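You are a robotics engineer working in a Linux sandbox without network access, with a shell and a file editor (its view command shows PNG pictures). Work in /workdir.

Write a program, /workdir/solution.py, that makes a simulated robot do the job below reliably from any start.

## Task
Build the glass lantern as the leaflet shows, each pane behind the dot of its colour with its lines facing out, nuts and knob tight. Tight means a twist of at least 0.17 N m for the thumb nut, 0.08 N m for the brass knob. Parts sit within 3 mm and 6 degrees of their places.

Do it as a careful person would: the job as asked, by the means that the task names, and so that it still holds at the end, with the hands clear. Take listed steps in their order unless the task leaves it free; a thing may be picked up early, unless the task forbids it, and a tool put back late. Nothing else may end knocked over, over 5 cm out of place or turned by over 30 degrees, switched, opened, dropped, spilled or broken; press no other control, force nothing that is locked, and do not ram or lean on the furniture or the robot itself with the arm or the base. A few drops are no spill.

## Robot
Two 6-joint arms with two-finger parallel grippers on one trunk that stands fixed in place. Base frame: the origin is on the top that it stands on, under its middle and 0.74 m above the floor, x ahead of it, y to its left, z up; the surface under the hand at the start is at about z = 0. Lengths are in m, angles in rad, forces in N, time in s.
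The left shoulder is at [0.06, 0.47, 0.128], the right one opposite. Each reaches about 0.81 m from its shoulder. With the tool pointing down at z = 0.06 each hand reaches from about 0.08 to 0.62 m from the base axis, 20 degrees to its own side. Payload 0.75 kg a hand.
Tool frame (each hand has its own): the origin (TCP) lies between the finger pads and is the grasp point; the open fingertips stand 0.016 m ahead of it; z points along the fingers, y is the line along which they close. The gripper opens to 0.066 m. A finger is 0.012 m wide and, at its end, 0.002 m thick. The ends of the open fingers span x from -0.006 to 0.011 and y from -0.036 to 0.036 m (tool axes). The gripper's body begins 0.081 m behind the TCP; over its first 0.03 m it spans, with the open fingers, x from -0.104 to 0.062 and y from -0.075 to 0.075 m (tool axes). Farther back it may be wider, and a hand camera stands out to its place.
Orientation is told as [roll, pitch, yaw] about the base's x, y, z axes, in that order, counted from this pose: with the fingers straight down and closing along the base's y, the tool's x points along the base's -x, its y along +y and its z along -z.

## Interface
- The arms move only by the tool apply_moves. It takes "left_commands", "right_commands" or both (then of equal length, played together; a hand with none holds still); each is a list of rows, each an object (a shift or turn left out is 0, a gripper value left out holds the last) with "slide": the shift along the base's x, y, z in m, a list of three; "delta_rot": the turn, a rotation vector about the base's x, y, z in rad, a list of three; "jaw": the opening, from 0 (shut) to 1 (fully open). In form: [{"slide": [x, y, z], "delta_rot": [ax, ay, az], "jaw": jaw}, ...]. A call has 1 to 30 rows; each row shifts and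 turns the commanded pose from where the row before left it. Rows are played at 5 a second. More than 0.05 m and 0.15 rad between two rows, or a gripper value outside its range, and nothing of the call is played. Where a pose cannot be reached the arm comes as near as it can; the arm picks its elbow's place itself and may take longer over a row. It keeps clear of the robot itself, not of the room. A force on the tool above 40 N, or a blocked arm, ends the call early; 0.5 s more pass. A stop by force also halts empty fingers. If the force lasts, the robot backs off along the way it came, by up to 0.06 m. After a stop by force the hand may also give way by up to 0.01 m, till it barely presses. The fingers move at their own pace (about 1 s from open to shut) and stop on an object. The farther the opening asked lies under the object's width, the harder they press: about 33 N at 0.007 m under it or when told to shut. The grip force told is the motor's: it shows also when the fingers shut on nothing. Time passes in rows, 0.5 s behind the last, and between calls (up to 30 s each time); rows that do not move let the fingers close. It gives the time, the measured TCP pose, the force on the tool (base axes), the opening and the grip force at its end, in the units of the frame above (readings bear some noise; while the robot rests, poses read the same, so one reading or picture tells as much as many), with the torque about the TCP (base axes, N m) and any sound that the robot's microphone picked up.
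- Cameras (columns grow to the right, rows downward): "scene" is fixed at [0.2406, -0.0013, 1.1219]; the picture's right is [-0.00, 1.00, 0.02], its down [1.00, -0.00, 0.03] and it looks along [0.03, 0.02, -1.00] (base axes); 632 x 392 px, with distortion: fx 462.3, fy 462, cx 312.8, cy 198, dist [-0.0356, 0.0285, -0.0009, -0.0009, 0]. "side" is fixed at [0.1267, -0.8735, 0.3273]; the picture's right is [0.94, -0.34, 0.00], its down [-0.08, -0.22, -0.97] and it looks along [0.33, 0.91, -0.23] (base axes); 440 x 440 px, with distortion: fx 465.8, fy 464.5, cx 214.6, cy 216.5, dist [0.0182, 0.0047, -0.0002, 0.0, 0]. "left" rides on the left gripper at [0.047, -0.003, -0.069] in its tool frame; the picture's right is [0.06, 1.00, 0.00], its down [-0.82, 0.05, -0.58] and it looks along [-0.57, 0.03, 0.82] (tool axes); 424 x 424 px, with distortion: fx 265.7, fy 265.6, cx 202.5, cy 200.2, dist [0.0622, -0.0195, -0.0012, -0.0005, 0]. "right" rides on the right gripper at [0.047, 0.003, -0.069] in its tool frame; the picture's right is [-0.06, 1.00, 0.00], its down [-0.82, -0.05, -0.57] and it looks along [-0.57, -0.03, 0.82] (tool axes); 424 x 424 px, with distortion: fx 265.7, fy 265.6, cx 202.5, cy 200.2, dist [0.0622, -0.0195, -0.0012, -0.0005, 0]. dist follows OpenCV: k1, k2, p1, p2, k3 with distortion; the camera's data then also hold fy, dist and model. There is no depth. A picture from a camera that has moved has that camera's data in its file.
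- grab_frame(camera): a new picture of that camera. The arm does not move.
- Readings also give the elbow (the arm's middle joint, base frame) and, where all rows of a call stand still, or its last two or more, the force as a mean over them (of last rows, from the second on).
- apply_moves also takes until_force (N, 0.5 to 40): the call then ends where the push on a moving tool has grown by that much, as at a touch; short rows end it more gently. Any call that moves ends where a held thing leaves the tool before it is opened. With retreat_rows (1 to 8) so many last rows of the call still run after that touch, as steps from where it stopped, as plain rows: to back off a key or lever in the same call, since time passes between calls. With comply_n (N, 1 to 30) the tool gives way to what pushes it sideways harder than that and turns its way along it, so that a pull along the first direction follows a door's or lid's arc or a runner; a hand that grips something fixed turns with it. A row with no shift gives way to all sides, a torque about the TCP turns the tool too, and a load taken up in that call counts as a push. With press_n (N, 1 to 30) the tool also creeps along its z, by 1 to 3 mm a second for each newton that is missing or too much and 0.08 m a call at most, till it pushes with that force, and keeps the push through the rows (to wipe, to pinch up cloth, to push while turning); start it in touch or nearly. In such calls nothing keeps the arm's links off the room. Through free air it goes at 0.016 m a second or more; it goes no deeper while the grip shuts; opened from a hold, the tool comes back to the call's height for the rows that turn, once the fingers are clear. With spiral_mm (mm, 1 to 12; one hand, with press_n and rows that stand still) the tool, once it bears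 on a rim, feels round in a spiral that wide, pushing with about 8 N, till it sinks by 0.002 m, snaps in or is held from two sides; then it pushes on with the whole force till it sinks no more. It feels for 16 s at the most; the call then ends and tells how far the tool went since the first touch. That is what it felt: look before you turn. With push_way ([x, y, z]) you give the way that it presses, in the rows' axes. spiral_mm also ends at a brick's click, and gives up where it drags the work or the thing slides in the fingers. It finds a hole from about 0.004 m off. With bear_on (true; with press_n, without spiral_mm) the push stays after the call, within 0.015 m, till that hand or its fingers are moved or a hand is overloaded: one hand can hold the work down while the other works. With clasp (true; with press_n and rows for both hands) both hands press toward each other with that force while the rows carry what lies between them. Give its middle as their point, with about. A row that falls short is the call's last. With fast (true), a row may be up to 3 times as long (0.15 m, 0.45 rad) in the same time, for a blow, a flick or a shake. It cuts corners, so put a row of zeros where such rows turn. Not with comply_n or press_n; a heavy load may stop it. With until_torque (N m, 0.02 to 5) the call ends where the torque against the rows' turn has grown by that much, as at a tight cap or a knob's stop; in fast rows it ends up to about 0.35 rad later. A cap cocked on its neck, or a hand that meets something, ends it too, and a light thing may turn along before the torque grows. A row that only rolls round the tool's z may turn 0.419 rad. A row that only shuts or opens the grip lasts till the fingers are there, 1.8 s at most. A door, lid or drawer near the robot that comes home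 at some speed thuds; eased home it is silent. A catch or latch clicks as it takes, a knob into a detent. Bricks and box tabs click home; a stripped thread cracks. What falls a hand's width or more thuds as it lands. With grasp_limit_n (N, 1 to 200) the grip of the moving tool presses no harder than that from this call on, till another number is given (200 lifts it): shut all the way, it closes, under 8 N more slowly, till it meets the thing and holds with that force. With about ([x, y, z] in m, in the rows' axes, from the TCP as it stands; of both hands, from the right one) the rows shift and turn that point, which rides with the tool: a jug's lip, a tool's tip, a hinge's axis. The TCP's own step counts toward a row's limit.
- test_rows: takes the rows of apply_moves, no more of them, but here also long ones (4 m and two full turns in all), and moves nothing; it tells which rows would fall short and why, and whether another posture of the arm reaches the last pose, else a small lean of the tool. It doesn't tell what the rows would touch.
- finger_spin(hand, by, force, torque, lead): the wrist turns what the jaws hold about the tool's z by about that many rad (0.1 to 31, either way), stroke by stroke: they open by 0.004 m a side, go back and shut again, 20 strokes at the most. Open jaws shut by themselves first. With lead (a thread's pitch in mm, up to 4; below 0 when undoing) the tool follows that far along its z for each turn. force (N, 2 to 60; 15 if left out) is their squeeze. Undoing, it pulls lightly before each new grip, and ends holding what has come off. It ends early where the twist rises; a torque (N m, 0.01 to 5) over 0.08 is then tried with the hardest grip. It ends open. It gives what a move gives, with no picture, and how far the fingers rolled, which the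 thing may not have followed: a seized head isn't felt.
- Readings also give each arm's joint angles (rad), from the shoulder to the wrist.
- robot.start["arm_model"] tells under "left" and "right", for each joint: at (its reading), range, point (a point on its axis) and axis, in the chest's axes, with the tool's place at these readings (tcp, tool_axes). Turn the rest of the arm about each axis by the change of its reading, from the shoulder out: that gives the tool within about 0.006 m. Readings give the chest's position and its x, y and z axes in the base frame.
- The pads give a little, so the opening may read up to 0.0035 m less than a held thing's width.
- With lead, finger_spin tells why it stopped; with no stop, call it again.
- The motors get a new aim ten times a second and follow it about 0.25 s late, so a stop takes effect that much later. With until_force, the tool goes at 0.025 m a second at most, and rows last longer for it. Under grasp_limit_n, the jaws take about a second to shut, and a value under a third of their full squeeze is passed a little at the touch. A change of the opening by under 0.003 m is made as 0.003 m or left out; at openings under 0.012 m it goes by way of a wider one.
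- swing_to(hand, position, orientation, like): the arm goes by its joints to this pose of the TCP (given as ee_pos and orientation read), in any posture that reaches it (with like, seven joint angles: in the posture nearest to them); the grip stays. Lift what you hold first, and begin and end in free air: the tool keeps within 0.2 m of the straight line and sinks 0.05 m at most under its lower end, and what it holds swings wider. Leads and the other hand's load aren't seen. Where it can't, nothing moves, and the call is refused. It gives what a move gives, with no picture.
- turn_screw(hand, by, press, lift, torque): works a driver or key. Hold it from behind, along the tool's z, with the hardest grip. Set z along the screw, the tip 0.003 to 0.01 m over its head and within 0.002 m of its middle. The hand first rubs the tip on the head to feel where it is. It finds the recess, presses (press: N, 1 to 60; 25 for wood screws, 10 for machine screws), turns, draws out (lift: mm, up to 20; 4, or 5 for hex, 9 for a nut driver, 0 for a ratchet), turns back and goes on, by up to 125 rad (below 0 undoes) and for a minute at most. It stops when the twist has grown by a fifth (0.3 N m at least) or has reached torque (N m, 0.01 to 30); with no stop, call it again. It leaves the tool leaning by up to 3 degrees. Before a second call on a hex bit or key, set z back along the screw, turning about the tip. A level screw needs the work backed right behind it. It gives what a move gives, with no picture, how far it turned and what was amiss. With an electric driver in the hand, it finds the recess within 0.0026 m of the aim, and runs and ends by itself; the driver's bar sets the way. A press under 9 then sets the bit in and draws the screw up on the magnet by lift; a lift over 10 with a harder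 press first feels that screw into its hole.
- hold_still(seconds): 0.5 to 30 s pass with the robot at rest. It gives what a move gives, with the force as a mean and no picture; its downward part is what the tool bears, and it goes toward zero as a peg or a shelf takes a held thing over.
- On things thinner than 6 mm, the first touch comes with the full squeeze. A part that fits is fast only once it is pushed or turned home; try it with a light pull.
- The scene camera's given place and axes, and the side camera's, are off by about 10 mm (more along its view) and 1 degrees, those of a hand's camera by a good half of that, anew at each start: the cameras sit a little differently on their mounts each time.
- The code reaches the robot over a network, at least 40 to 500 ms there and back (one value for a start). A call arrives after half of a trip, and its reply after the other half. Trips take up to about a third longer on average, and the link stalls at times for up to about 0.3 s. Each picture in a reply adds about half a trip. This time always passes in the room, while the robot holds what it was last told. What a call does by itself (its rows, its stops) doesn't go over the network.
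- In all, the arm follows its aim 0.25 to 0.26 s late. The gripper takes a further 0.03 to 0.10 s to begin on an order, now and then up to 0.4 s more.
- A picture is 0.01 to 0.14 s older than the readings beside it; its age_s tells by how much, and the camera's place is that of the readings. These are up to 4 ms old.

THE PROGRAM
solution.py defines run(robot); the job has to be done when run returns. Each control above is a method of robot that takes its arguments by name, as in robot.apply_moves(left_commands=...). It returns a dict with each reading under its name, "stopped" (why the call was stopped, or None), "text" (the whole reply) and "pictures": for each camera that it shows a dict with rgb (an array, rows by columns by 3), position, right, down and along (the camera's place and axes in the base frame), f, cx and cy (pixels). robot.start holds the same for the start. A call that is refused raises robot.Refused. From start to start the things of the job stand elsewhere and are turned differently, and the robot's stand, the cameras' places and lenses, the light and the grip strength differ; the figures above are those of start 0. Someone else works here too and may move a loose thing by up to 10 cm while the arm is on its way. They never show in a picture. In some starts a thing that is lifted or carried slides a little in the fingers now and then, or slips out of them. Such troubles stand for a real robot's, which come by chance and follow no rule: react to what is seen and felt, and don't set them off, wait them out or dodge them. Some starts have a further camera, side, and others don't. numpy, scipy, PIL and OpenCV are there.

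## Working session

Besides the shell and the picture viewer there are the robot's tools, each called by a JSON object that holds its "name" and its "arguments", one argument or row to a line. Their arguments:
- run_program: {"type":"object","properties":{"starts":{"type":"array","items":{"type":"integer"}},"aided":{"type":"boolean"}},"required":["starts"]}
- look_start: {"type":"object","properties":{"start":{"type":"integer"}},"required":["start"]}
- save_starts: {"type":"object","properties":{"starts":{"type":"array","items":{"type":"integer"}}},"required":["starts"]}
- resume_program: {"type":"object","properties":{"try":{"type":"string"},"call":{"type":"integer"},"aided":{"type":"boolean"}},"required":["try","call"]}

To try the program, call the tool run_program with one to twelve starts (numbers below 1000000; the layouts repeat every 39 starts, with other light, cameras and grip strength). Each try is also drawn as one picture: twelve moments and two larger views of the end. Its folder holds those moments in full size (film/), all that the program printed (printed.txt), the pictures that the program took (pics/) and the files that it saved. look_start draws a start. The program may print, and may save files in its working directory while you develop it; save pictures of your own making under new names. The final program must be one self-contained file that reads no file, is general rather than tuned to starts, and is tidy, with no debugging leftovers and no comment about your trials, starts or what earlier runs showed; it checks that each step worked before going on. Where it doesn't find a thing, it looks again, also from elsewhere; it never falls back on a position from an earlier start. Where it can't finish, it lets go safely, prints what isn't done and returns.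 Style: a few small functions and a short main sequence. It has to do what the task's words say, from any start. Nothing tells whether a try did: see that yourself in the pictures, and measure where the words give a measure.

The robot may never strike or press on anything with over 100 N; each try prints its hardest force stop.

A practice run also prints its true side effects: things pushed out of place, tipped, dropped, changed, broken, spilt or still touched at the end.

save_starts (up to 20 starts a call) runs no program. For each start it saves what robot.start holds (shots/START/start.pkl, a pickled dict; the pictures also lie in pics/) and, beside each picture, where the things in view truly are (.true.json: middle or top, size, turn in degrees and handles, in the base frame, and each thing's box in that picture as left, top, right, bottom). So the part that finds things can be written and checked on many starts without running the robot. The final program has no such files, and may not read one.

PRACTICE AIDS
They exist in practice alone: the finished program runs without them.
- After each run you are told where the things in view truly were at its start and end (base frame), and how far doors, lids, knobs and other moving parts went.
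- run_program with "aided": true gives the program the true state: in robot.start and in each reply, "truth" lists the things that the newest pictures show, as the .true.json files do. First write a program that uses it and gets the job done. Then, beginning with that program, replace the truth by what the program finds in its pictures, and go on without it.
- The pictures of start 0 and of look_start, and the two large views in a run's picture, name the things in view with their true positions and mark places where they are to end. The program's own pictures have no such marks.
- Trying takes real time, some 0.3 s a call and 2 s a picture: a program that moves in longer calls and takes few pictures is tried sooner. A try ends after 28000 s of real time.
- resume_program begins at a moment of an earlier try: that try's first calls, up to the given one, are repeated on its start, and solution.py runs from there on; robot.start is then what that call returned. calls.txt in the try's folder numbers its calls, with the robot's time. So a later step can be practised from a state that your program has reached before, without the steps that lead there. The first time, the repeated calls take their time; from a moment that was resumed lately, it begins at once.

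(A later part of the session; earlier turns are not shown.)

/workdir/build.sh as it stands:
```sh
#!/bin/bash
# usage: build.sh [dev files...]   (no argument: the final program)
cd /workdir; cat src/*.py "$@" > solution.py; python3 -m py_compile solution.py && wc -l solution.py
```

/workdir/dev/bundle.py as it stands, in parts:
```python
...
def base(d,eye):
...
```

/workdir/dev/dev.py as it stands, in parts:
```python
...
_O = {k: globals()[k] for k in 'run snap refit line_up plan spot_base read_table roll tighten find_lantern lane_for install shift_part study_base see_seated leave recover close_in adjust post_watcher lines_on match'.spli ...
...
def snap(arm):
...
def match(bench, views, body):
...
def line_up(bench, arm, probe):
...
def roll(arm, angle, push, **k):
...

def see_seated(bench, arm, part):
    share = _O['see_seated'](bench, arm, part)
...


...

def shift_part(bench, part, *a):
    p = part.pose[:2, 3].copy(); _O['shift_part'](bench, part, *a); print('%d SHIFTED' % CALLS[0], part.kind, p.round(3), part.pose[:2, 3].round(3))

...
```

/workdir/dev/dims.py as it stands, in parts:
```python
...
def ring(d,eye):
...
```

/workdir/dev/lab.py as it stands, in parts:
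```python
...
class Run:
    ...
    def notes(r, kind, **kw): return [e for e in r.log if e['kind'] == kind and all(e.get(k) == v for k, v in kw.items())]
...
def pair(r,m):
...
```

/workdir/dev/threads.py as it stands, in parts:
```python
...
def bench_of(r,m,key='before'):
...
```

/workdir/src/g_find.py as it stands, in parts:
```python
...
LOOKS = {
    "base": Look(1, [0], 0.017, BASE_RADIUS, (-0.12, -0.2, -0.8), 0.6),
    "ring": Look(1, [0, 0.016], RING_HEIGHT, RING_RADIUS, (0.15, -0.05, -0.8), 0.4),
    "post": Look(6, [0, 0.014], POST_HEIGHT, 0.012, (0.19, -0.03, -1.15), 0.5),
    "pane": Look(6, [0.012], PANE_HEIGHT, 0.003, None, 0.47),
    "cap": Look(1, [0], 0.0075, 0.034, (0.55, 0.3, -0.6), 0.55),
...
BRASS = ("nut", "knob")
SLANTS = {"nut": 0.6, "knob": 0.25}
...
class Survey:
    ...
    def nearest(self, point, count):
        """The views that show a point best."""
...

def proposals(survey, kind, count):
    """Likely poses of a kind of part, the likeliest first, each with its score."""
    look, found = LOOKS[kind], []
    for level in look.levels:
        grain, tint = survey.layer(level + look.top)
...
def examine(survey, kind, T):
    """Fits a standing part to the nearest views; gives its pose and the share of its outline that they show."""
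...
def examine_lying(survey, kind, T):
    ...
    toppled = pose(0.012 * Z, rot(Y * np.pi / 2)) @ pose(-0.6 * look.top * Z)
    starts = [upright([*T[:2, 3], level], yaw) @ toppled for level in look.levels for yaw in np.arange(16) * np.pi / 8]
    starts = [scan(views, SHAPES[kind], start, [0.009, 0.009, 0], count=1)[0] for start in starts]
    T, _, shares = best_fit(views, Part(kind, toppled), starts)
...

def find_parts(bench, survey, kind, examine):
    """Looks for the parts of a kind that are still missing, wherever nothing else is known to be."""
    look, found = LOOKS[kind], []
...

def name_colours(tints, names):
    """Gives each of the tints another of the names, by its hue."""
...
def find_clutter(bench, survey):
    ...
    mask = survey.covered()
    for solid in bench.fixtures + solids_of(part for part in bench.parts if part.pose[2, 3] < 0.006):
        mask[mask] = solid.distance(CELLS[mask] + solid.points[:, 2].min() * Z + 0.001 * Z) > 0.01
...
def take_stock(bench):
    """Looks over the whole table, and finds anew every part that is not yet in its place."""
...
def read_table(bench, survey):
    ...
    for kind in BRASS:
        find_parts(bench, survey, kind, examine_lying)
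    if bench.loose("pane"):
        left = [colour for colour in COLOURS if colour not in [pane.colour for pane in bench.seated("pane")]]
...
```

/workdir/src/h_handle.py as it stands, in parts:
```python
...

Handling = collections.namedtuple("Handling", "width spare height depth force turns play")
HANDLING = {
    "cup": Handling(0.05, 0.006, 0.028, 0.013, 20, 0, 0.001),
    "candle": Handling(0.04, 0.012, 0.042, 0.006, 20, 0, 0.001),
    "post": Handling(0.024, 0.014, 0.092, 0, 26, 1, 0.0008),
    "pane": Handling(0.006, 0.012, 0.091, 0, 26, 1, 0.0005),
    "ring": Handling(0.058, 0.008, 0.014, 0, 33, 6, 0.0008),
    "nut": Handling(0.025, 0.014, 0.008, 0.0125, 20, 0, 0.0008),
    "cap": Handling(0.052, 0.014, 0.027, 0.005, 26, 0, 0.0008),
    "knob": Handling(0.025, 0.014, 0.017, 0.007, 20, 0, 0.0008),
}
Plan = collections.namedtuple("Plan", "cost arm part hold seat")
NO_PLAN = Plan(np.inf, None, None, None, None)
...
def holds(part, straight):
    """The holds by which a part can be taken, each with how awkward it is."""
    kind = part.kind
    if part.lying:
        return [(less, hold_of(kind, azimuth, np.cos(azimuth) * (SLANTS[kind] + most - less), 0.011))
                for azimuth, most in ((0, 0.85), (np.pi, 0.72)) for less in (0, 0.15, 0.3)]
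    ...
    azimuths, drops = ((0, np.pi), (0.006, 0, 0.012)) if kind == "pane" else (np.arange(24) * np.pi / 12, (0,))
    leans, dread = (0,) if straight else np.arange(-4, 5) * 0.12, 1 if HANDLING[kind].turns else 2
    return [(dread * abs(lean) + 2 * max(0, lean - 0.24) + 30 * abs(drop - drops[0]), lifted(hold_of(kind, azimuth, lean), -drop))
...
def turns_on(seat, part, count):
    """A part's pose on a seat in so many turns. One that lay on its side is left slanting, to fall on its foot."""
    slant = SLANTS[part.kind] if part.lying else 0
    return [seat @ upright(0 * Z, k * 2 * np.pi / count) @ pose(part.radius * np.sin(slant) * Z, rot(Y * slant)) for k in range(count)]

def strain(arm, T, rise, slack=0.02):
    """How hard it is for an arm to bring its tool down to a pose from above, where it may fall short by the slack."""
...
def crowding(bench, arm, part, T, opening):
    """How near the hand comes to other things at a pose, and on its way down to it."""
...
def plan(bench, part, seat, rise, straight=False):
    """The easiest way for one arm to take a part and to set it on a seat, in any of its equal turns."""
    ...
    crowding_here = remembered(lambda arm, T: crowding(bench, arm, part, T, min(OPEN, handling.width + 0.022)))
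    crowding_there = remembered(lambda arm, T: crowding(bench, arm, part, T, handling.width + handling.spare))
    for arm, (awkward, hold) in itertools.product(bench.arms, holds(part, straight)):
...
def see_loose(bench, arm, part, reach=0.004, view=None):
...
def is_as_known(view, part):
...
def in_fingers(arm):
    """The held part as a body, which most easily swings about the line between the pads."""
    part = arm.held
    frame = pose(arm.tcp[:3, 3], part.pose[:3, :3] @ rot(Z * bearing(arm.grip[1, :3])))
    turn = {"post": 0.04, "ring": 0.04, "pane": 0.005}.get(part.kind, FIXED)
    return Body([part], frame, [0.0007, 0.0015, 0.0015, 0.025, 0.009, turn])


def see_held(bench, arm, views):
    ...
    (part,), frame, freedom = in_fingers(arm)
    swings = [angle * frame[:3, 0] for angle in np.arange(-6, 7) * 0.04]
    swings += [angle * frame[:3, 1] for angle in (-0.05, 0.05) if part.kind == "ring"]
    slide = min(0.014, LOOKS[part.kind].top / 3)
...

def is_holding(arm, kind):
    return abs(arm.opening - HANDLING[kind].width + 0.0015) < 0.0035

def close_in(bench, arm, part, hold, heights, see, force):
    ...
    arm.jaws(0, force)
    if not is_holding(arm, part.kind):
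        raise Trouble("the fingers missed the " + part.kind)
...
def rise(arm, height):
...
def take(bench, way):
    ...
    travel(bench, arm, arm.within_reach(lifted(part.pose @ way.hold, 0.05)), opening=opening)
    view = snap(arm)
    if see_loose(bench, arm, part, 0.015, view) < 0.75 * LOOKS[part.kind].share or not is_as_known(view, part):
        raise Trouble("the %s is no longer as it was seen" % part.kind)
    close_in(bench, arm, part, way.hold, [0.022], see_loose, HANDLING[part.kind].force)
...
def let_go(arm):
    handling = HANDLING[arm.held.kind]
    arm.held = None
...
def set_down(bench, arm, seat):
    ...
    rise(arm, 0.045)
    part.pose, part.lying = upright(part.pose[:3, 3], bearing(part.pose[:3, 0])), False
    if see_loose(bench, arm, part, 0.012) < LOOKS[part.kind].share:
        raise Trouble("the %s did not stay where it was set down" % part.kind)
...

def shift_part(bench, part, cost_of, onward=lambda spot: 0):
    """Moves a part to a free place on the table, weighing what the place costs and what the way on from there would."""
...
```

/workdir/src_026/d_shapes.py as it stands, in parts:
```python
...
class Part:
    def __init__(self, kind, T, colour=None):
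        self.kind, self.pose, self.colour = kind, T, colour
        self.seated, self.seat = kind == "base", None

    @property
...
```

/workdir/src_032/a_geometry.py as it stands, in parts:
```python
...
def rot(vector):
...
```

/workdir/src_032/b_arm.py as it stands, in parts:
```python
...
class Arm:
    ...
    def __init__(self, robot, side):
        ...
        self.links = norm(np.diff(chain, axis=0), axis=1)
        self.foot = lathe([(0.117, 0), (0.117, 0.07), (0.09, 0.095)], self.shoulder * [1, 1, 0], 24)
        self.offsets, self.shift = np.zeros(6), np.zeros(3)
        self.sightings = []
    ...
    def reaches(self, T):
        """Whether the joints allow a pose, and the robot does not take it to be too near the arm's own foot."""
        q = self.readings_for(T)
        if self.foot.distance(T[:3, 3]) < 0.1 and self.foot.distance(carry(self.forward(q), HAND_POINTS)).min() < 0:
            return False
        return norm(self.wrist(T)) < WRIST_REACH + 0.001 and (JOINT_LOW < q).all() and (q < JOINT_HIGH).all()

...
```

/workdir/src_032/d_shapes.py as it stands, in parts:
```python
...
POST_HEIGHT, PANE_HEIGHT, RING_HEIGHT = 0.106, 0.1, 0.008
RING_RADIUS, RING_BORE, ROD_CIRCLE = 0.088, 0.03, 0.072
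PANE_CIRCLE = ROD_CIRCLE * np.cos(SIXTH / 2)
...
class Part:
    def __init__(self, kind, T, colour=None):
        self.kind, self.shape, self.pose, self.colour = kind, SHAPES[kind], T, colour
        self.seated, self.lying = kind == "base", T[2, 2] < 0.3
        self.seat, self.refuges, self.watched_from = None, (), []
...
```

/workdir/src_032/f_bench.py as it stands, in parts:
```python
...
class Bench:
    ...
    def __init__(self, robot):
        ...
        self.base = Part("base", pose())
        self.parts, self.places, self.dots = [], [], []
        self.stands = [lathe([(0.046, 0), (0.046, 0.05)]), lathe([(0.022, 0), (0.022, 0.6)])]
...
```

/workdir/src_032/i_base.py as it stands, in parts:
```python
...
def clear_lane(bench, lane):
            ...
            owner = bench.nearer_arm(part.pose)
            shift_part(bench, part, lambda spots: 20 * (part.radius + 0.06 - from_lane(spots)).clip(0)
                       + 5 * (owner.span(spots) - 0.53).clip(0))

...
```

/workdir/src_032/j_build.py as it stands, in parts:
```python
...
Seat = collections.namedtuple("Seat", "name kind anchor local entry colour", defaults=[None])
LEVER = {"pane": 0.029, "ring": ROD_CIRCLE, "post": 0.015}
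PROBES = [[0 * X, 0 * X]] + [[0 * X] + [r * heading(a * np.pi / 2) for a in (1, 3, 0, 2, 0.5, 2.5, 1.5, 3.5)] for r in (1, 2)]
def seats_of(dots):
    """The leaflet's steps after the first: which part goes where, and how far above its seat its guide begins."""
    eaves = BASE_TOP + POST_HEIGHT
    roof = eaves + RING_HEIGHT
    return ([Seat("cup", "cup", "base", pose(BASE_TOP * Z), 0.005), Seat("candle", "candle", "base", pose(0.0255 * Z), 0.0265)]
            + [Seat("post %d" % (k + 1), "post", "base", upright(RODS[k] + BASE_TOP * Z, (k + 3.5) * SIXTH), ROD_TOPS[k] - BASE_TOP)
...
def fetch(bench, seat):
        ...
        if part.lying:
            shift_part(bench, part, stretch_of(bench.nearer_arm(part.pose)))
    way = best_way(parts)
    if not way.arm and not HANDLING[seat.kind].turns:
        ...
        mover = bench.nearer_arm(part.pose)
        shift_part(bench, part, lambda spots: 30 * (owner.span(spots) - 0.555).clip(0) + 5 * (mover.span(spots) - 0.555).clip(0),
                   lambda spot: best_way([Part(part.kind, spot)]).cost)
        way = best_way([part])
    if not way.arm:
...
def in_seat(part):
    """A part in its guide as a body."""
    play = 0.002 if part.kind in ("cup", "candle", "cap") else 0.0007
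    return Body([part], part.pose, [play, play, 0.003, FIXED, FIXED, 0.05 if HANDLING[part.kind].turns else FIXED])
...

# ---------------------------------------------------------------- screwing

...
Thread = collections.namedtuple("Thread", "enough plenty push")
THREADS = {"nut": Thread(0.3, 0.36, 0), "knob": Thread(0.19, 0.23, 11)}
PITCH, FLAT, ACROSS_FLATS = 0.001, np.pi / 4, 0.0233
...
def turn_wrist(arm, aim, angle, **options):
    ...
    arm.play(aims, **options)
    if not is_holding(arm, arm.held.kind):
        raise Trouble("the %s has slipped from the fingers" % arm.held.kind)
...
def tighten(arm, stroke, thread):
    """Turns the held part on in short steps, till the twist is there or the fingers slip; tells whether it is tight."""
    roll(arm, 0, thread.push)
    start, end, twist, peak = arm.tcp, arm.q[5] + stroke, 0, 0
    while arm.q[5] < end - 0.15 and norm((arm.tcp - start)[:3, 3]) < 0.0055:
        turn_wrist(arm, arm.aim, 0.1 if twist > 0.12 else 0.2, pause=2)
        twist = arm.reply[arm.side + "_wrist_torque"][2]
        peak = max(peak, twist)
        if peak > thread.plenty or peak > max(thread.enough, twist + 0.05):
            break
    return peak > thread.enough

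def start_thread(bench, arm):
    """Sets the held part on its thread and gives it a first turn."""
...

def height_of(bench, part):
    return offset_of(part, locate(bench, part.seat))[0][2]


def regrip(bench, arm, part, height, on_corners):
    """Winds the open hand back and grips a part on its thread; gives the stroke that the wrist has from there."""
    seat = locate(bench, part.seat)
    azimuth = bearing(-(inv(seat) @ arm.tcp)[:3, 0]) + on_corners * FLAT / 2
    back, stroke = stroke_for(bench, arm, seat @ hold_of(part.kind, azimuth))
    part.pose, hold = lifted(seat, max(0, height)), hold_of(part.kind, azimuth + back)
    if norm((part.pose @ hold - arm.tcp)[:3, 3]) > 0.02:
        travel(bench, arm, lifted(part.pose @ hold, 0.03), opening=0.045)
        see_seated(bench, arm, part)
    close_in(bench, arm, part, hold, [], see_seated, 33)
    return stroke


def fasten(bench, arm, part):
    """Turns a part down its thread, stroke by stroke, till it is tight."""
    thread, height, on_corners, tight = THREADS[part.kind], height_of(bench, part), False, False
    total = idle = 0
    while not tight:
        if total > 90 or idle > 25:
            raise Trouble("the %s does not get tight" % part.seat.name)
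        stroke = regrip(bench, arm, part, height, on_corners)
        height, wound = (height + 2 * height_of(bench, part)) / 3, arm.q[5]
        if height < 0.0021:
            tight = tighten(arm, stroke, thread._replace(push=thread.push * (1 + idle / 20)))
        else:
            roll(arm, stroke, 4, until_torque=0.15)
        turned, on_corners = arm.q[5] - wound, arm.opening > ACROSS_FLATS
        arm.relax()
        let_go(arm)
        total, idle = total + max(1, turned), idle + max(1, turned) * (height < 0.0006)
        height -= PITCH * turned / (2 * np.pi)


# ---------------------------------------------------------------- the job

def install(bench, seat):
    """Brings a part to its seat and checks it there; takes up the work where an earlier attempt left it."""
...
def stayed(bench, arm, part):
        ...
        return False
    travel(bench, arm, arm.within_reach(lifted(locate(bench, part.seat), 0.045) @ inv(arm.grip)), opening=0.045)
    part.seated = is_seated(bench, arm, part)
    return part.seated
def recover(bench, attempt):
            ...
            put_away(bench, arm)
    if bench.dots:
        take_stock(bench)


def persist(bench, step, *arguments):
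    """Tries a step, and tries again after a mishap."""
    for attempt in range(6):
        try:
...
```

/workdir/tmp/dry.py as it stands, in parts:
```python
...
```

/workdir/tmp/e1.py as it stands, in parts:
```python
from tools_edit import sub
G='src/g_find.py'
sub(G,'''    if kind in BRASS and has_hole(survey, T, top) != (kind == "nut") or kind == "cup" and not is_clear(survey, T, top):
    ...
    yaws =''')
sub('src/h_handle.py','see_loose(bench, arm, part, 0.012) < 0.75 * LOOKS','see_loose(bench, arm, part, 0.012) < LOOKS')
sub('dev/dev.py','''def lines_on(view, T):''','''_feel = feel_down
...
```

```bash
cd /workdir; cat > tmp/e.py <<'E'
from tools_edit import sub
# --- trunk keep-out
sub('src/b_arm.py','''        self.foot = lathe([(0.117, 0), (0.117, 0.07), (0.09, 0.095)], self.shoulder * [1, 1, 0], 24)
''','''        self.feet = [lathe([(0.117, 0), (0.117, 0.07), (0.09, 0.095)], self.shoulder * [1, 1, 0], 24),
                     lathe([(0.058, 0), (0.058, 0.075)], sides=24)]
''')
sub('src/b_arm.py','''and the robot does not take it to be too near the arm's own foot."""
        q = self.readings_for(T)
        if self.foot.distance(T[:3, 3]) < 0.1 and self.foot.distance(carry(self.forward(q), HAND_POINTS)).min() < 0:
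            return False
''','''and the robot does not take it to be too near the arm's foot or the trunk's."""
        q = self.readings_for(T)
        for foot in self.feet:
            if foot.distance(T[:3, 3]) < 0.1 and foot.distance(carry(self.forward(q), HAND_POINTS)).min() < 0:
                return False
''')
# --- handling
sub('src/h_handle.py','"nut": Handling(0.025, 0.014, 0.008, 0.0125, 20,','"nut": Handling(0.025, 0.014, 0.008, 0.0125, 33,')
sub('src/h_handle.py','"knob": Handling(0.025, 0.014, 0.017, 0.007, 20,','"knob": Handling(0.025, 0.014, 0.017, 0.007, 33,')
sub('src/h_handle.py','''    frame = pose(arm.tcp[:3, 3], part.pose''','''    frame = pose(carry(arm.tcp, HANDLING[part.kind].depth * Z), part.pose''')
sub('src/h_handle.py','''    swings = [angle * frame[:3, 0] for angle in np.arange(-6, 7) * 0.04]
''','''    swings = [angle * frame[:3, 0] for angle in np.arange(-6, 7) * (0.12 if part.kind in BRASS else 0.04)]
''')
E
./py tmp/e.py; ./build.sh dev/hooks.py dev/dev.py; cat > tmp/a.py <<'E'
from dev.threads import *
import types,io,contextlib
out=[]
for d in sorted(glob.glob('runs/03[02]_start*')):
    if not os.path.exists(d+'/log.pkl'): continue
    r=Run(os.path.basename(d)); seen={}
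    for m in r.notes('match',tag='start_thread'): seen.setdefault(m['call'],[]).append(m)
    for c,ms in seen.items():
        m=ms[0]; b,part=bench_of(r,m,'after'); V=pair(r,m)
        arm=types.SimpleNamespace(tcp=m['views'][0]['tcp'],held=part,grip=inv(m['views'][0]['tcp'])@part.pose)
        sh=m['share']
        if sh<.72:
            with contextlib.redirect_stdout(io.StringIO()): see_held(b,arm,V)
            sh=s._O['match'](b,V,in_fingers(arm))
        S=locate(b,part.seat); off=offset_of(part,S)[0]; tilt=np.degrees(np.arccos(min(1,part.pose[2,2])))
        ok=off[2]<part.seat.entry-.0014 and norm(off[:2])<.003 and tilt<11.5
        out.append((ok,sh,'%s %d %s first %.2f | now %.2f tilt %.1f'%(d[5:],c,part.kind,m['share'],sh,tilt),(off*1e3).round(1)))
for x in sorted(out,key=lambda x:x[:2])[:26]: print(x[0],*x[2:])
E
./py tmp/a.py
```

```text
2237 solution.pyTraceback (most recent call last):
  File "/workdir/tmp/a.py", line 13, in <module>
    with contextlib.redirect_stdout(io.StringIO()): see_held(b,arm,V)
                                                    ~~~~~~~~^^^^^^^^^
  File "/workdir/solution.py", line 1313, in see_held
    part.pose, _ = refit(bench, views, part, freedom, frame, [0, 0, slide + 0.003], starts)
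                   ~~~~~^^^^^^^^^^^^^^^^^^^^^^^^^^^^^^^^^^^^^^^^^^^^^^^^^^^^^^^^^^^^^^^^^^^
  File "/workdir/solution.py", line 2116, in refit
    note('fit', tag=tag, what=part.kind, T0=part.pose, T=T, share=share, n=n, view=views[0].entry, args=a, parts=[(p.kind, p.pose) for p in bench.parts if p is not part])
                                                                                   ^^^^^^^^^^^^^^
AttributeError: 'View' object has no attribute 'entry'. Did you mean: 'centre'?
```

```bash
cd /workdir; sed -i 's/V=pair(r,m)$/V=pair(r,m); V[0].entry=None/' tmp/a.py; cp tmp/a.py tmp/held.py; ./py tmp/a.py
```

```text
False 032_start113 958 nut first 0.40 | now 0.60 tilt 6.2 [-1.6  3.2  9.1]
False 032_start112 1431 nut first 0.43 | now 0.64 tilt 18.7 [-3.3 -0.7  6.9]
False 032_start114 1290 nut first 0.46 | now 0.78 tilt 7.2 [-0.6 -0.9  8.8]
True 030_start111 1756 knob first 0.64 | now 0.59 tilt 1.5 [-0.3  0.3  5.9]
True 030_start101 1159 nut first 0.64 | now 0.61 tilt 2.2 [ 0.3 -0.   4.4]
True 030_start104 980 nut first 0.63 | now 0.63 tilt 2.1 [ 0.4 -0.8  5.8]
True 030_start111 1288 nut first 0.65 | now 0.65 tilt 3.1 [ 1.  -0.3  6.7]
True 032_start144 1402 knob first 0.64 | now 0.66 tilt 1.0 [0.4 0.2 5.2]
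True 030_start108 1388 nut first 0.39 | now 0.67 tilt 2.2 [-1.2  0.3  7.4]
True 032_start113 966 nut first 0.68 | now 0.67 tilt 4.2 [ 1.  -0.1  5.7]
True 030_start110 810 nut first 0.66 | now 0.67 tilt 3.4 [ 0.4 -1.2  5.6]
True 030_start104 1615 knob first 0.71 | now 0.68 tilt 1.6 [0.  1.5 5.5]
True 032_start117 1240 nut first 0.63 | now 0.68 tilt 0.9 [2.5 1.3 3.3]
True 030_start104 1414 nut first 0.47 | now 0.68 tilt 0.9 [ 0.4 -0.4  4.9]
True 030_start108 1103 nut first 0.51 | now 0.69 tilt 2.9 [-1.2 -0.3  7.3]
True 030_start104 1200 nut first 0.71 | now 0.71 tilt 1.7 [1.6 0.3 5.1]
True 032_start112 1209 nut first 0.72 | now 0.72 tilt 4.1 [-0.4 -0.4  6.2]
True 032_start113 1454 nut first 0.71 | now 0.72 tilt 1.7 [ 2.  -0.1  5.6]
True 032_start114 1138 nut first 0.72 | now 0.72 tilt 2.7 [ 0.9 -0.9  5.6]
True 030_start111 1095 nut first 0.38 | now 0.73 tilt 5.6 [-0.7 -1.1  5.7]
True 032_start114 1303 nut first 0.73 | now 0.73 tilt 5.3 [-0.6  0.1  6.4]
True 032_start116 1049 nut first 0.64 | now 0.73 tilt 0.9 [-0.2 -0.3  5.5]
True 032_start113 1696 knob first 0.71 | now 0.73 tilt 3.8 [-0.5  1.4  4.9]
True 030_start111 1514 nut first 0.68 | now 0.73 tilt 3.1 [-0.4  0.3  5. ]
True 030_start101 781 nut first 0.73 | now 0.73 tilt 1.0 [1.  1.1 3.7]
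True 030_start99 825 nut first 0.74 | now 0.74 tilt 3.8 [-0.4 -1.1  5.5]
```

```bash
cd /workdir; cat > tmp/e.py <<'E'
from tools_edit import sub
import re
H,J,G,D,F,I='src/h_handle.py','src/j_build.py','src/g_find.py','src/d_shapes.py','src/f_bench.py','src/i_base.py'
s=open(H).read()
a=s.index('Handling = collections'); b=s.index('Plan = collections')
s=s[:a]+'''# The openings on and clear of a part, the height of the hold on it and its depth beyond the TCP, the grip force,
# the number of equal turns on its seat (0 for a round part) and the play at the mouth of its guide.
Handling = collections.namedtuple("Handling", "width clear height depth force turns play")
HANDLING = {
    "cup": Handling(0.05, 0.056, 0.028, 0.013, 20, 0, 0.001),
    "candle": Handling(0.04, 0.052, 0.042, 0.006, 20, 0, 0.001),
    "post": Handling(0.024, 0.038, 0.092, 0, 26, 1, 0.0008),
    "pane": Handling(0.006, 0.018, 0.091, 0, 26, 1, 0.0005),
    "ring": Handling(0.058, 0.066, 0.014, 0, 33, 6, 0.0008),
    "nut": Handling(0.025, 0.039, 0.008, 0.0125, 33, 0, 0.0008),
    "cap": Handling(0.052, 0.066, 0.027, 0.005, 26, 0, 0.0008),
    "knob": Handling(0.025, 0.039, 0.017, 0.007, 33, 0, 0.0008),
}
NUT_BY_FACES = Handling(0.012, 0.026, 0.006, 0.011, 33, 0, 0)
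'''+s[b:]
open(H,'w').write(s)
sub(D,'''        self.kind, self.shape, self.pose, self.colour = kind, SHAPES[kind], T, colour
''','''        self.kind, self.pose, self.colour = kind, T, colour
        self.shape, self.handling = SHAPES[kind], HANDLING.get(kind)
''')
for f in (H,J,G):
    s=open(f).read()
    s=s.replace('HANDLING[part.kind]','part.handling').replace('HANDLING[arm.held.kind]','arm.held.handling').replace('handling.width + handling.spare','handling.clear')
    s=s.replace('is_holding(arm, part.kind)','is_holding(arm, part)').replace('is_holding(arm, arm.held.kind)','is_holding(arm, arm.held)')
    open(f,'w').write(s)
sub(H,'''def is_holding(arm, kind):
    return abs(arm.opening - HANDLING[kind].width + 0.0015) < 0.0035''','''def is_holding(arm, part):
    return abs(arm.opening - part.handling.width + 0.0015) < 0.0035''')
sub(H,'''    kind = part.kind
    if part.lying:
''','''    kind, handling = part.kind, part.handling
    if handling is NUT_BY_FACES:
        return [(abs(lean) / 2, pose(handling.height * Z, rot(lean * Z) @ rot(np.pi / 2 * Y)) @ upright(-handling.depth * Z, side))
                for lean in np.arange(-3, 4) * 0.25 for side in (np.pi / 2, -np.pi / 2)]
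    if part.lying:
''')
sub(H,'1 if HANDLING[kind].turns else 2','1 if handling.turns else 2')
sub(H,'''    """A part's pose on a seat in so many turns. One that lay on its side is left slanting, to fall on its foot."""
    slant = SLANTS[part.kind] if part.lying else 0
''','''    """A part's pose on a seat in so many turns. One that lay on its side is left so, or slanting, to fall on its foot."""
    slant = np.pi / 2 if part.handling is NUT_BY_FACES else SLANTS[part.kind] if part.lying else 0
''')
sub(H,'''    view = snap(arm)
    if see_loose(bench, arm, part, 0.015, view) < 0.75 * LOOKS[part.kind].share or not is_as_known(view, part):
''','''    view, expected = snap(arm), part.pose
    if see_loose(bench, arm, part, 0.015, view) < 0.75 * LOOKS[part.kind].share or not is_as_known(view, part):
        bench.letdowns.append(expected)
''')
sub(F,'self.parts, self.places, self.dots = [], [], []','self.parts, self.places, self.dots, self.letdowns = [], [], [], []')
sub(H,'''    handling = arm.held.handling
    arm.held = None
    arm.jaws(handling.clear)
''','''    part, arm.held = arm.held, None
    arm.jaws(part.handling.clear)
''')
sub(H,'''    part.pose, part.lying = upright(part.pose[:3, 3], bearing(part.pose[:3, 0])), False
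''','''    part.lying, part.handling = part.handling is NUT_BY_FACES, HANDLING[part.kind]
    part.pose = pose(part.pose[:3, 3], seat[:3, :3] if part.lying else rot(Z * bearing(part.pose[:3, 0])))
''')
sub(H,'''    part, handling = arm.held, arm.held.handling

    def cost_of(seat):
        T = seat @ inv(arm.grip)
        return strain(arm, T, 0.05) + crowding(bench, arm, part, T, handling.clear)''','''    part = arm.held

    def cost_of(seat):
        T = seat @ inv(arm.grip)
        return strain(arm, T, 0.05) + crowding(bench, arm, part, T, part.handling.clear)''')
s=open(H).read(); a=s.index('def shift_part')
s=s[:a]+'''def plan_shift(bench, part, cost_of, onward=lambda spot: 0):
    """The way to a free place on the table, weighing what the place costs and what the way on from there would."""
    best = NO_PLAN._replace(part=part)
    for rank, spot in enumerate(free_spots(bench, part, cost_of)):
        way = plan(bench, part, spot, 0.03)
        if way.cost < best.cost:
            best = min(best, way._replace(cost=way.cost + 0.05 * rank + onward(spot)), key=lambda way: way.cost)
        if best.cost < 0.8 + 0.2 * rank:
            break
    return best


def shift_part(bench, way):
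    if not way.arm:
        raise Trouble("there is no way to move the %s" % way.part.kind)
    take(bench, way)
    set_down(bench, way.arm, way.seat)


def stand_up(bench, part):
    """Stands a lying part on its foot. A nut that has rolled against something is first taken away by its faces."""
    cost_of = stretch_of(bench.nearer_arm(part.pose))
    way = plan_shift(bench, part, cost_of)
    if part.kind == "nut":
        part.handling = NUT_BY_FACES
        away = plan_shift(bench, part, cost_of)
        if away.cost + 0.3 < way.cost:
            shift_part(bench, away)
            way = plan_shift(bench, part, cost_of)
        part.handling = HANDLING["nut"]
    shift_part(bench, way)
'''
open(H,'w').write(s)
sub(I,'''            shift_part(bench, part, lambda spots: 20 * (part.radius + 0.06 - from_lane(spots)).clip(0)
                       + 5 * (owner.span(spots) - 0.53).clip(0))''','''            shift_part(bench, plan_shift(bench, part, lambda spots: 20 * (part.radius + 0.06 - from_lane(spots)).clip(0)
                                         + 5 * (owner.span(spots) - 0.53).clip(0)))''')
sub(J,'''            shift_part(bench, part, stretch_of(bench.nearer_arm(part.pose)))
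''','''            stand_up(bench, part)
''')
sub(J,'''        shift_part(bench, part, lambda spots: 30 * (owner.span(spots) - 0.555).clip(0) + 5 * (mover.span(spots) - 0.555).clip(0),
                   lambda spot: best_way([Part(part.kind, spot)]).cost)
''','''        shift_part(bench, plan_shift(
            bench, part, lambda spots: 30 * (owner.span(spots) - 0.555).clip(0) + 5 * (mover.span(spots) - 0.555).clip(0),
            lambda spot: best_way([Part(part.kind, spot)]).cost))
''')
# --- survey
sub(D,'''RING_RADIUS, RING_BORE,''','''EAVES = BASE_TOP + POST_HEIGHT
ROOF = EAVES + RING_HEIGHT
RING_RADIUS, RING_BORE,''')
s=open(J).read()
s=s.replace('''    eaves = BASE_TOP + POST_HEIGHT
    roof = eaves + RING_HEIGHT
''','')
s=re.sub(r'\beaves\b','EAVES',s); s=re.sub(r'\broof\b','ROOF',s); open(J,'w').write(s)
sub(G,'''def proposals(survey, kind, count):
    """Likely poses of a kind of part, the likeliest first, each with its score."""
    look, found = LOOKS[kind], []
    for level in look.levels:''','''def proposals(survey, kind, count, more_levels=()):
    """Likely poses of a kind of part, the likeliest first, each with its score."""
    look, found = LOOKS[kind], []
    for level in look.levels + list(more_levels):''')
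sub(G,'''    starts = [upright([*T[:2, 3], level], yaw) @ toppled for level in look.levels for yaw in np.arange(16) * np.pi / 8]
''','''    levels = [ROOF] if T[2, 3] > EAVES else look.levels
    starts = [upright([*T[:2, 3], level], yaw) @ toppled for level in levels for yaw in np.arange(16) * np.pi / 8]
''')
s=open(G).read(); a=s.index('def find_parts'); b=s.index('def name_colours')
s=s[:a]+'''def find_parts(bench, survey, kind, examine, strictness):
    """Looks for the missing parts of a kind wherever nothing else is known to be; for brass ones also on the top ring."""
    look, found, parts = LOOKS[kind], [], bench.loose(kind)
    wanted, roof = look.count - len(bench.seated(kind)), [ROOF] * len(bench.seated("ring")) * (kind in BRASS)
    for score, T in proposals(survey, kind, 4 * look.count + 8, roof) if len(parts) < wanted else ():
        middle = carry(T, look.top / 2 * Z)
        vacant = all(solid.distance(middle) > 0.004 for solid in bench.obstacles())
        if score > -0.05 and vacant and (apart(T, bench.base.pose) < BASE_RADIUS) == (T[2, 3] > EAVES):
            T, share = examine(survey, kind, T) if survey.nearest(carry(T, look.top * Z), 1) else (T, 0)
            doubt = 0.25 * sum(apart(T, spot) < 0.015 for spot in bench.letdowns)
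            found += [(share + score / 2 - doubt, T)] if share > strictness * look.share else []
    for _, T in sorted(found, key=lambda pair: -pair[0]):
        if len(parts) < wanted and all(apart(T, part.pose) > 0.02 for part in parts):
            parts.append(Part(kind, T))
            bench.parts.append(parts[-1])


'''+s[b:]
open(G,'w').write(s)
sub(G,'find_parts(bench, survey, kind, examine)\n','find_parts(bench, survey, kind, examine, 0.8)\n')
sub(G,'find_parts(bench, survey, kind, examine_lying)\n','find_parts(bench, survey, kind, examine_lying, 1.1)\n')
sub(G,'''solids_of(part for part in bench.parts if part.pose[2, 3] < 0.006):''','''solids_of(part for part in bench.parts if part.pose[2, 3] < 0.006 + 0.0125 * part.lying):''')
# --- seats
sub(J,'''LEVER = {''','''LOOSE_FITS = ("cup", "candle", "cap")
LEVER = {''')
sub(J,'0.002 if part.kind in ("cup", "candle", "cap") else','0.002 if part.kind in LOOSE_FITS else')
sub(J,'range(0 if arm.held.handling.turns else 3)','range(3 * (arm.held.kind in LOOSE_FITS))')
s=open(J).read(); a=s.index('def see_seated'); b=s.index('# ---------------------------------------------------------------- screwing')
s=s[:a]+'''def height_of(bench, part):
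    return offset_of(part, locate(bench, part.seat))[0][2]


def see_seated(bench, arm, part):
    """Measures a part in its guide with both hands; gives the share of its outline that was found."""
    height = height_of(bench, part)
    height *= part.kind in THREADS or 0.003 < height < 0.007
    part.pose = lifted(locate(bench, part.seat), np.clip(height, 0, 0.007))
    return match(bench, both_views(bench, arm, part), in_seat(part))


def is_seated(bench, arm, part):
    """Whether a part is seen in its guide."""
    return see_seated(bench, arm, part) > 0.9 * LOOKS[part.kind].share


def settle(bench, arm, part):
    """Takes hold again of a part that is in its guide but off its seat, and works it into place."""
    twist = -0.1 * np.sign(offset_of(part, locate(bench, part.seat))[1]) * (part.kind == "post")
    close_in(bench, arm, part, inv(arm.grip), [0.02], see_seated, part.handling.force)
    part.seated = False
    arm.go(turned_about(arm.tcp, part.pose[:3, 3], twist * Z), learn=0)
    if height_of(bench, part) > 0.002:
        sink(arm, height_of(bench, part) + 0.005)
    centre(bench, arm)
    let_go(arm)
    part.seated = True


def leave(bench, arm, part):
    """Draws the open hand off a part and checks that the part sits on its seat; sets it right if it is a little off."""
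    for play in (0.0016, 0.002, 0.0026):
        rise(arm, 0.045)
        part.seated = is_seated(bench, arm, part)
        shift, turn = offset_of(part, locate(bench, part.seat))
        if part.seated and norm(shift) < 0.003 and abs(turn) < 0.1 and (part.kind not in LOOSE_FITS or norm(shift[:2]) < play):
            part.pose = locate(bench, part.seat) @ pose(shift * [1, 1, 0] * (part.kind == "cap"))
            return
        if not part.seated or part.kind in THREADS:
            break
        settle(bench, arm, part)
    raise Trouble("the %s is not in its place" % part.seat.name)


'''+s[b:]
s=s.replace('''def height_of(bench, part):
    return offset_of(part, locate(bench, part.seat))[0][2]


def regrip''','def regrip')
open(J,'w').write(s)
sub(J,'"knob": Thread(0.19, 0.23, 11)','"knob": Thread(0.17, 0.23, 11)')
sub(J,'''    roll(arm, 0, thread.push)
    start, end, twist, peak = arm.tcp, arm.q[5] + stroke, 0, 0
    while arm.q[5] < end - 0.15 and norm((arm.tcp - start)[:3, 3]) < 0.0055:
        turn_wrist(arm, arm.aim, 0.1 if twist > 0.12 else 0.2, pause=2)
''','''    start, end, twist, peak = arm.tcp, arm.q[5] + stroke, 0, 0
    roll(arm, 0, thread.push)
    while arm.q[5] < end - 0.15:
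        turn_wrist(arm, arm.aim, 0.1 if twist > 0.12 else 0.2, pause=2)
        if norm((arm.tcp - start)[:3, 3]) > 0.0065:
            break
''')
sub(J,'thread.push * (1 + idle / 20)','thread.push * (1 + max(0, idle - 6) / 25)')
s=open(J).read(); a=s.index('def start_thread'); b=s.index('def regrip')
s=s[:a]+'''def check_square(arm):
    if arm.grip[2, 2] > -np.cos(0.17):
        raise Trouble("the %s has tipped in the fingers" % arm.held.kind)


def start_thread(bench, arm):
    """Sets the held part on its thread and gives it a first turn; it has to be seen upright and well down the thread."""
    part = arm.held
    check_square(arm)
    back, stroke = stroke_for(bench, arm, over_seat(bench, arm, 0))
    part.seat = part.seat._replace(local=part.seat.local @ upright(0 * Z, back))
    hover(bench, arm)
    for probe in PROBES[0] + PROBES[1]:
        check_square(arm)
        sink(arm, line_up(bench, arm, probe) + 0.008)
        wound = arm.q[5]
        roll(arm, stroke, 6, until_torque=0.15)
        shift, _ = see_offset(bench, arm)
        if shift[2] < part.seat.entry - 0.0014 and norm(shift[:2]) < 0.003 and part.pose[2, 2] > np.cos(0.17):
            return arm.relax()
        roll(arm, wound - arm.q[5], 0)
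    raise Trouble("the %s does not take its thread" % part.seat.name)


'''+s[b:]
open(J,'w').write(s)
sub(J,'@ inv(arm.grip)), opening=0.045)\n    part.seated','@ inv(arm.grip)), opening=part.handling.clear)\n    part.seated')
sub(J,'''    if bench.dots:
        take_stock(bench)
''','''    if bench.dots:
        take_stock(bench)
    if part and part.seated:
        stayed(bench, bench.builder, part)
''')
sub(J,'for attempt in range(6):','for attempt in range(8):')
sub('dev/dev.py','''def shift_part(bench, part, *a):
    p = part.pose[:2, 3].copy(); _O['shift_part'](bench, part, *a); print('%d SHIFTED' % CALLS[0], part.kind, p.round(3), part.pose[:2, 3].round(3))''','''def shift_part(bench, way):
    part = way.part; p = part.pose[:2, 3].copy(); _O['shift_part'](bench, way); print('%d SHIFTED' % CALLS[0], part.kind, 'lying' * int(part.lying), p.round(3), part.pose[:2, 3].round(3))


_settle = settle
def settle(bench, arm, part):
    print('%d SETTLE' % CALLS[0], part.seat.name); _settle(bench, arm, part)''')
E
./py tmp/e.py; ./build.sh dev/hooks.py dev/dev.py; grep -n "HANDLING\|spare" src/*.py dev/dry.py dev/t1.py; grep -n "shift_part\|is_holding\|find_parts" dev/dry.py dev/t1.py; cat dev/t1.py; cat dryall.sh; cat dev/dry.py
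```

```text
2301 solution.py
src/d_shapes.py:112:        self.shape, self.handling = SHAPES[kind], HANDLING.get(kind)
src/f_bench.py:110:    """The first of some poses that the open hand can take with room to spare."""
src/h_handle.py:8:HANDLING = {
src/h_handle.py:25:    handling = HANDLING[kind]
src/h_handle.py:240:    part.lying, part.handling = part.handling is NUT_BY_FACES, HANDLING[part.kind]
src/h_handle.py:315:        part.handling = HANDLING["nut"]
src/j_build.py:58:    if not way.arm and not HANDLING[seat.kind].turns:
dev/dry.py:63:    def close_in(b,arm,part,*a): R.width=HANDLING[part.kind].width; return close0(b,arm,part,*a)
dev/t1.py:41:            if attempt(bench, shift_part, part, lambda s: 10 * abs(arm.span(s) - 0.42) + 10 * (0.09 - bench.room(s, part)).clip(0)): attempt(bench, lay, part)
dev/t1.py:45:                if part.lying: print('%d ---- stand' % CALLS[0], kind); attempt(bench, shift_part, part, stretch_of(bench.nearer_arm(part.pose)))


_feel = feel_down
def feel_down(arm, seat):
    ok = _feel(arm, seat); print('  %d FEEL' % CALLS[0], ok, *err(seat, arm.held.pose), force(arm)); return ok


def lay(bench, part):
    arm = bench.nearer_arm(part.pose); hold = hold_of(part.kind, 0, 0.85, 0.011)
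    toppled = pose(0.012 * Z, rot(Y * np.pi / 2)) @ pose(-0.6 * LOOKS[part.kind].top * Z)
    cost = lambda T: strain(arm, T @ hold, 0.03) + crowding(bench, arm, part, T @ hold, 0.047)
    part.pose = min(turns_on(part.pose, part, 12), key=cost)
    seats = sorted([upright(part.pose[:3, 3] * [1, 1, 0], y) @ toppled for y in np.arange(12) * np.pi / 6], key=cost)
    print('LAY', part.kind, cost(part.pose), cost(seats[0]))
    take(bench, Plan(0, arm, part, hold, seats[0]))
    try: set_down(bench, arm, seats[0]); print('LAID BUT SEEN STANDING')
    except Trouble as t: print('laid:', t)


def attempt(bench, f, *a):
    try: f(bench, *a); return True
    except Trouble as t:
        print('%d Trouble:' % CALLS[0], t); free_hands(bench)
        for arm in bench.arms:
            if arm.held: put_away(bench, arm)
        take_stock(bench)


def back(bench, seat):
    print('%d ---- back' % CALLS[0], seat.name); fetch(bench, seat); arm = bench.builder
    travel(bench, arm, over_seat(bench, arm, 0.15)); free_hands(bench); put_away(bench, arm)


def run(robot):
    robot = Proxy(robot)
    try:
        bench = Bench(robot); persist(bench, place_base); seats = seats_of(bench.dots)
        for kind in BRASS:
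            part = min(bench.loose(kind), key=lambda p: p.pose[2, 3]); arm = bench.nearer_arm(part.pose)
            print('%d ---- lay' % CALLS[0], kind)
            if attempt(bench, shift_part, part, lambda s: 10 * abs(arm.span(s) - 0.42) + 10 * (0.09 - bench.room(s, part)).clip(0)): attempt(bench, lay, part)
        take_stock(bench)
        for kind in BRASS:
            for part in bench.loose(kind):
                if part.lying: print('%d ---- stand' % CALLS[0], kind); attempt(bench, shift_part, part, stretch_of(bench.nearer_arm(part.pose)))
        for seat in seats[8:12] + [seats[2], seats[14]]: attempt(bench, back, seat)
        withdraw(bench)
    except Exception: traceback.print_exc(file=_sys.stdout, limit=-4)
    dump(robot); print('%d END' % CALLS[0], ' ' * 1500)
export OMP_NUM_THREADS=1 OPENBLAS_NUM_THREADS=1; (./py tmp/dry.py $(seq ${1:-}00 2 ${1:-}38) > tmp/o1.txt 2>&1 &  ./py tmp/dry.py $(seq ${1:-}01 2 ${1:-}38) > tmp/o2.txt 2>&1; wait); cat tmp/o1.txt tmp/o2.txt | sed 's/0 SHIFTED \([a-z]*\) \[[^]]*\] \[[^]]*\]/\1/g; s/missing {} | //; s/ | / /g; s/ rows.*//' > tmp/o3.txt;  grep -v "Tr\|UNR" tmp/o3.txt | tr '\n' ';'; echo; grep "Tr\|UNR" tmp/o3.txt | cut -c1-400 | head -8
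"""Kinematic dry run with stubbed vision: checks planning and the code paths."""
from dev.lab import *
import json, io, contextlib, time
KIND={'post':('post',.053,np.pi),'pane':('pane',.05,np.pi),'cup':('cup',.016,0),'votive':('candle',.025,0),'top ring':('ring',.004,0),'nut':('nut',.006,0),'cap':('cap',.0222,0),'knob':('knob',.0147,0)}
def things(n):
    th={}
    for f in glob.glob(f'shots/{n}/pics/000_*.true.json'):
        for t in json.load(open(f))['things']: th[t['name'],tuple(t['centre'])]=t
    return list(th.values())
class Fake:
    Refused=RuntimeError
    def __init__(m,n):
        m.start=pickle.load(open(f'shots/{n}/start.pkl','rb')); m.arms={k:Arm(m,k) for k in ('left','right')}
        m.C={k:a.forward(a.aim) for k,a in m.arms.items()}; m.open=dict(left=.066,right=.066); m.width=.02; m.strokes=0; m.torque=0; m.calls=0; m.rows=0; m.floor=None; m.done=[]
    def reply(m,stopped=None):
        r=dict(stopped=stopped,text='')
        for k,a in m.arms.items():
            T=a.forward(a.q); r.update({k+'_ee_pos':T[:3,3],k+'_orientation':Rotation.from_matrix(T[:3,:3]@DOWN).as_euler('xyz'),k+'_gripper_width':m.open[k],k+'_wrist_torque':[0,0,m.torque],k+'_ft_force':[0,0,0],k+'_finger_force':0})
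        return r
    def apply_moves(m,left_commands=None,right_commands=None,until_torque=None,grasp_limit_n=None):
        k='left' if left_commands else 'right'; a=m.arms[k]; rows=left_commands or right_commands; assert len(rows)<=30; m.calls+=1; m.rows+=len(rows)
        for row in rows:
            sl,dr=np.array(row.get('slide',[0,0,0.])),np.array(row.get('delta_rot',[0,0,0.])); assert norm(sl)<=.05 and norm(dr)<=.15
            if 'jaw' in row: assert 0<=row['jaw']<=1; m.open[k]=row['jaw']*.066 or m.width-.002; m.torque=0
            m.C[k]=pose(m.C[k][:3,3]+sl,rot(dr)@m.C[k][:3,:3]); aim=a.joints(m.C[k])
            if norm(a.wrist(m.C[k]))>.6055 or (aim<JOINT_LOW-.1).any() or (aim>JOINT_HIGH+.1).any(): print('UNREACHABLE',k,aim.round(2),norm(a.wrist(m.C[k])))
            sag,band=friction(a.q); e=aim-sag-a.q; q=a.q+e-np.clip(e,-band,band)
            if m.floor: q[:5]=a.q[:5]
            a.q=q
        if m.floor and len(rows)<7: m.torque+=.03
        return m.reply()
def dry(n):
    stress,n=divmod(n,100); R=Fake(n); th=things(n); O=s._O; srng=np.random.default_rng(n+100*stress)
    def snap(arm):
        class V: pose=arm.tcp@arm.mount; blinds=[]
        R.calls+=1; return V
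    def find_base(b):
        if b.base not in b.parts:
            t=[t for t in th if 'base' in t['name']][0]; b.base.pose=upright(np.array(t['centre'])*[1,1,0],np.radians(t['yaw'])-np.pi/2); b.parts.append(b.base)
    def study_base(b):
        b.dots=COLOURS
        for arm,st in itertools.product(b.arms,STUDIES):
            T=study_pose(arm,b.base,*st)
            if arm.reaches(T) and gap(hand(T,OPEN),b.fixtures)>.015: travel(b,arm,T,opening=OPEN)
    def read_table(b,_):
        if len(b.parts)>1: return
        b.walls=[box((.69,.8),(-1,1),(0,.7))]
        for t in th:
            for w,(kind,h,y) in KIND.items():
                if t['name'].endswith(w) or w=='votive' and w in t['name']: b.parts.append(Part(kind,upright(np.array(t['centre'][:2]+[t['foot_top_z'][0]]),np.radians(t['yaw'])+y),t['name'].split()[0] if kind=='pane' else None))
        rng=np.random.default_rng(n); P=sorted(b.loose('post'),key=lambda p:p.pose[:3,3]@b.loose('post')[0].pose[:3,0])[-3:]
        for p in P: b.parts.append(Part('nut',pose(carry(p.pose,np.array([.057,0,0])))))
        mask=np.zeros(CELLS.shape[:2],bool)
        for p in b.loose('pane'): l=carry(inv(p.pose),CELLS); mask|=(abs(l[...,0])<.044)&(abs(l[...,1])<.025)
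        for p in b.loose('post'): l=carry(inv(p.pose),CELLS); mask|=(abs(l[...,0]+.02)<.06)&(abs(l[...,1])<.032)
        for p in b.loose('ring'): l=carry(inv(p.pose),CELLS); mask|=norm(l[...,:2],axis=2)<.1
        b.clutter=CELL*ndimage.distance_transform_edt(~mask)
        for kind in ('cap','knob'):
            while 1:
                p=np.array([rng.uniform(.15,.665),rng.uniform(-.47,-.05),0])
                if b.room(p[None])[0]>(.03 if p[0]>.62 else .07) and norm(p-[.06,-.47,0])<.64: b.parts.append(Part(kind,pose(p))); break
        print('missing',{k:l.count-len(b.loose(k)) for k,l in LOOKS.items() if k!='base' and l.count!=len(b.loose(k))})
    def close_in(b,arm,part,*a): R.width=HANDLING[part.kind].width; return close0(b,arm,part,*a)
    def roll(*a,**k):
        R.floor=True; r=roll0(*a,**k); return r
    def match(b,v,body):
        p=body.things[0]
        if p.seated: p.pose=locate(b,p.seat)
        return 1.
    def let_go(arm): R.floor=False; return let0(arm)
    s.feel_down=lambda arm,seat:s.sink(arm,(arm.held.pose-seat)[2,3]) or True
    def install(b,seat):
        P=[p for p in b.loose(seat.kind) if p.colour==seat.colour]
        if P and stress and not b.builder.held and seat.name not in R.done:
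            R.done.append(seat.name); p=P[0]
            if seat.kind in('nut','knob','cap','candle','cup') and (seat.kind!='nut' or len(P)==1):
                for _ in range(99):
                    q=p.pose[:3,3]*[1,1,0]+heading(srng.uniform(0,7))*srng.uniform(.02,.1)
                    if b.room(q[None],p)[0]>p.radius+.02 and b.nearer_arm(pose(q)).span(q)<.62:
                        T=pose(q)
                        if seat.kind in BRASS and srng.random()<.6: T=upright(q,srng.uniform(0,7))@pose(0.012*Z,rot(Y*np.pi/2))@pose(-0.6*LOOKS[p.kind].top*Z)
                        b.parts[b.parts.index(p)]=Part(p.kind,T); print('  0 moved',p.kind,T[:3,3],T[2,2]); break
            if srng.random()<.3:
                print('  0 put away'); s.fetch(b,seat); s.hover(b,b.builder); s.free_hands(b); s.put_away(b,b.builder)
        if P: return inst0(b,seat)
        if seat.anchor!='cap' and seat.kind in('ring','cap'): p=Part(seat.kind,locate(b,seat)); p.seated=True; p.seat=seat; b.parts.append(p)
    s.snap,s.find_base,s.study_base,s.read_table,s.Survey,s.close_in,s.roll,s.let_go,s.install=snap,find_base,study_base,read_table,lambda v:None,close_in,roll,let_go,install
    s.refit=lambda b,v,part,*a,**k:(part.pose,1.); s.match=match; s.lines_on=lambda v,T:T[1,1]; s.is_as_known=lambda *a:True
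    s.CALLS[0]=0; O['run'](R); print('calls',R.calls,'rows',R.rows)
close0,roll0,let0,inst0=s.close_in,s.roll,s.let_go,s.install
if __name__=='__main__' or True:
    for n in map(int,sys.argv[1:]):
        f=io.StringIO(); t=time.time()
        with contextlib.redirect_stdout(f):
            try: dry(n)
            except Exception: import traceback; traceback.print_exc(file=f,limit=-4)
        open(f'tmp/dry{n}.txt','w').write(f.getvalue())
        print(n,'%.0fs'%(time.time()-t),*[l for l in f.getvalue().splitlines() if not l.startswith(('  0','0 ')) or 'SHIFT' in l],sep=' | ')
```

```bash
cd /workdir; sed -i 's/R.width=HANDLING\[part.kind\].width/R.width=part.handling.width/' dev/dry.py; ./build.sh dev/hooks.py dev/dev.py; timeout 570 bash dryall.sh 1
```

```text
2301 solution.py
```

```bash
cd /workdir; pgrep -fa dry.py; wc -l tmp/o1.txt tmp/o2.txt; cat tmp/o1.txt tmp/o2.txt | sed 's/0 SHIFTED \([a-z]*\) \(lying\)\? *\[[^]]*\] \[[^]]*\]/\1\2/g; s/missing {} | //; s/ | / /g; s/ rows.*//' | cut -c1-220
```

```text
   0 tmp/o1.txt
  19 tmp/o2.txt
  19 total
101 30s nut nut nut Trouble: there is no way to move the knob Trouble: there is no way to move the knob Trouble: there is no way to move the knob Trouble: there is no way to move the knob Trouble: there is no way to move
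103 30s nut nut nut knob calls 1244
105 23s candle nut knob calls 1058
107 31s nut nut knob calls 1136
109 27s candle nut calls 1197
111 30s nut nut Trouble: there is no way to move the knob Trouble: there is no way to move the knob Trouble: there is no way to move the knob Trouble: there is no way to move the knob Trouble: there is no way to move the
113 30s knob nut nut calls 1211
115 30s nut nutlying nut nut calls 1178
117 25s nut nut knob calls 1086
119 28s nut knob calls 1186
121 30s nut nutlying nut nut knob calls 1139
123 28s nut nut knob calls 1167
125 31s candle nut nut knob calls 1223
127 28s nut nut Trouble: there is no way to move the knob Trouble: there is no way to move the knob Trouble: there is no way to move the knob Trouble: there is no way to move the knob Trouble: there is no way to move the
129 29s cup nut nut Trouble: there is no way to move the knob Trouble: there is no way to move the knob Trouble: there is no way to move the knob Trouble: there is no way to move the knob Trouble: there is no way to move
131 23s nut knob calls 1103
133 31s cup nut nut Trouble: there is no way to move the knob Trouble: there is no way to move the knob Trouble: there is no way to move the knob Trouble: there is no way to move the knob Trouble: there is no way to move
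135 22s nut calls 1049
137 24s nut calls 1087
```

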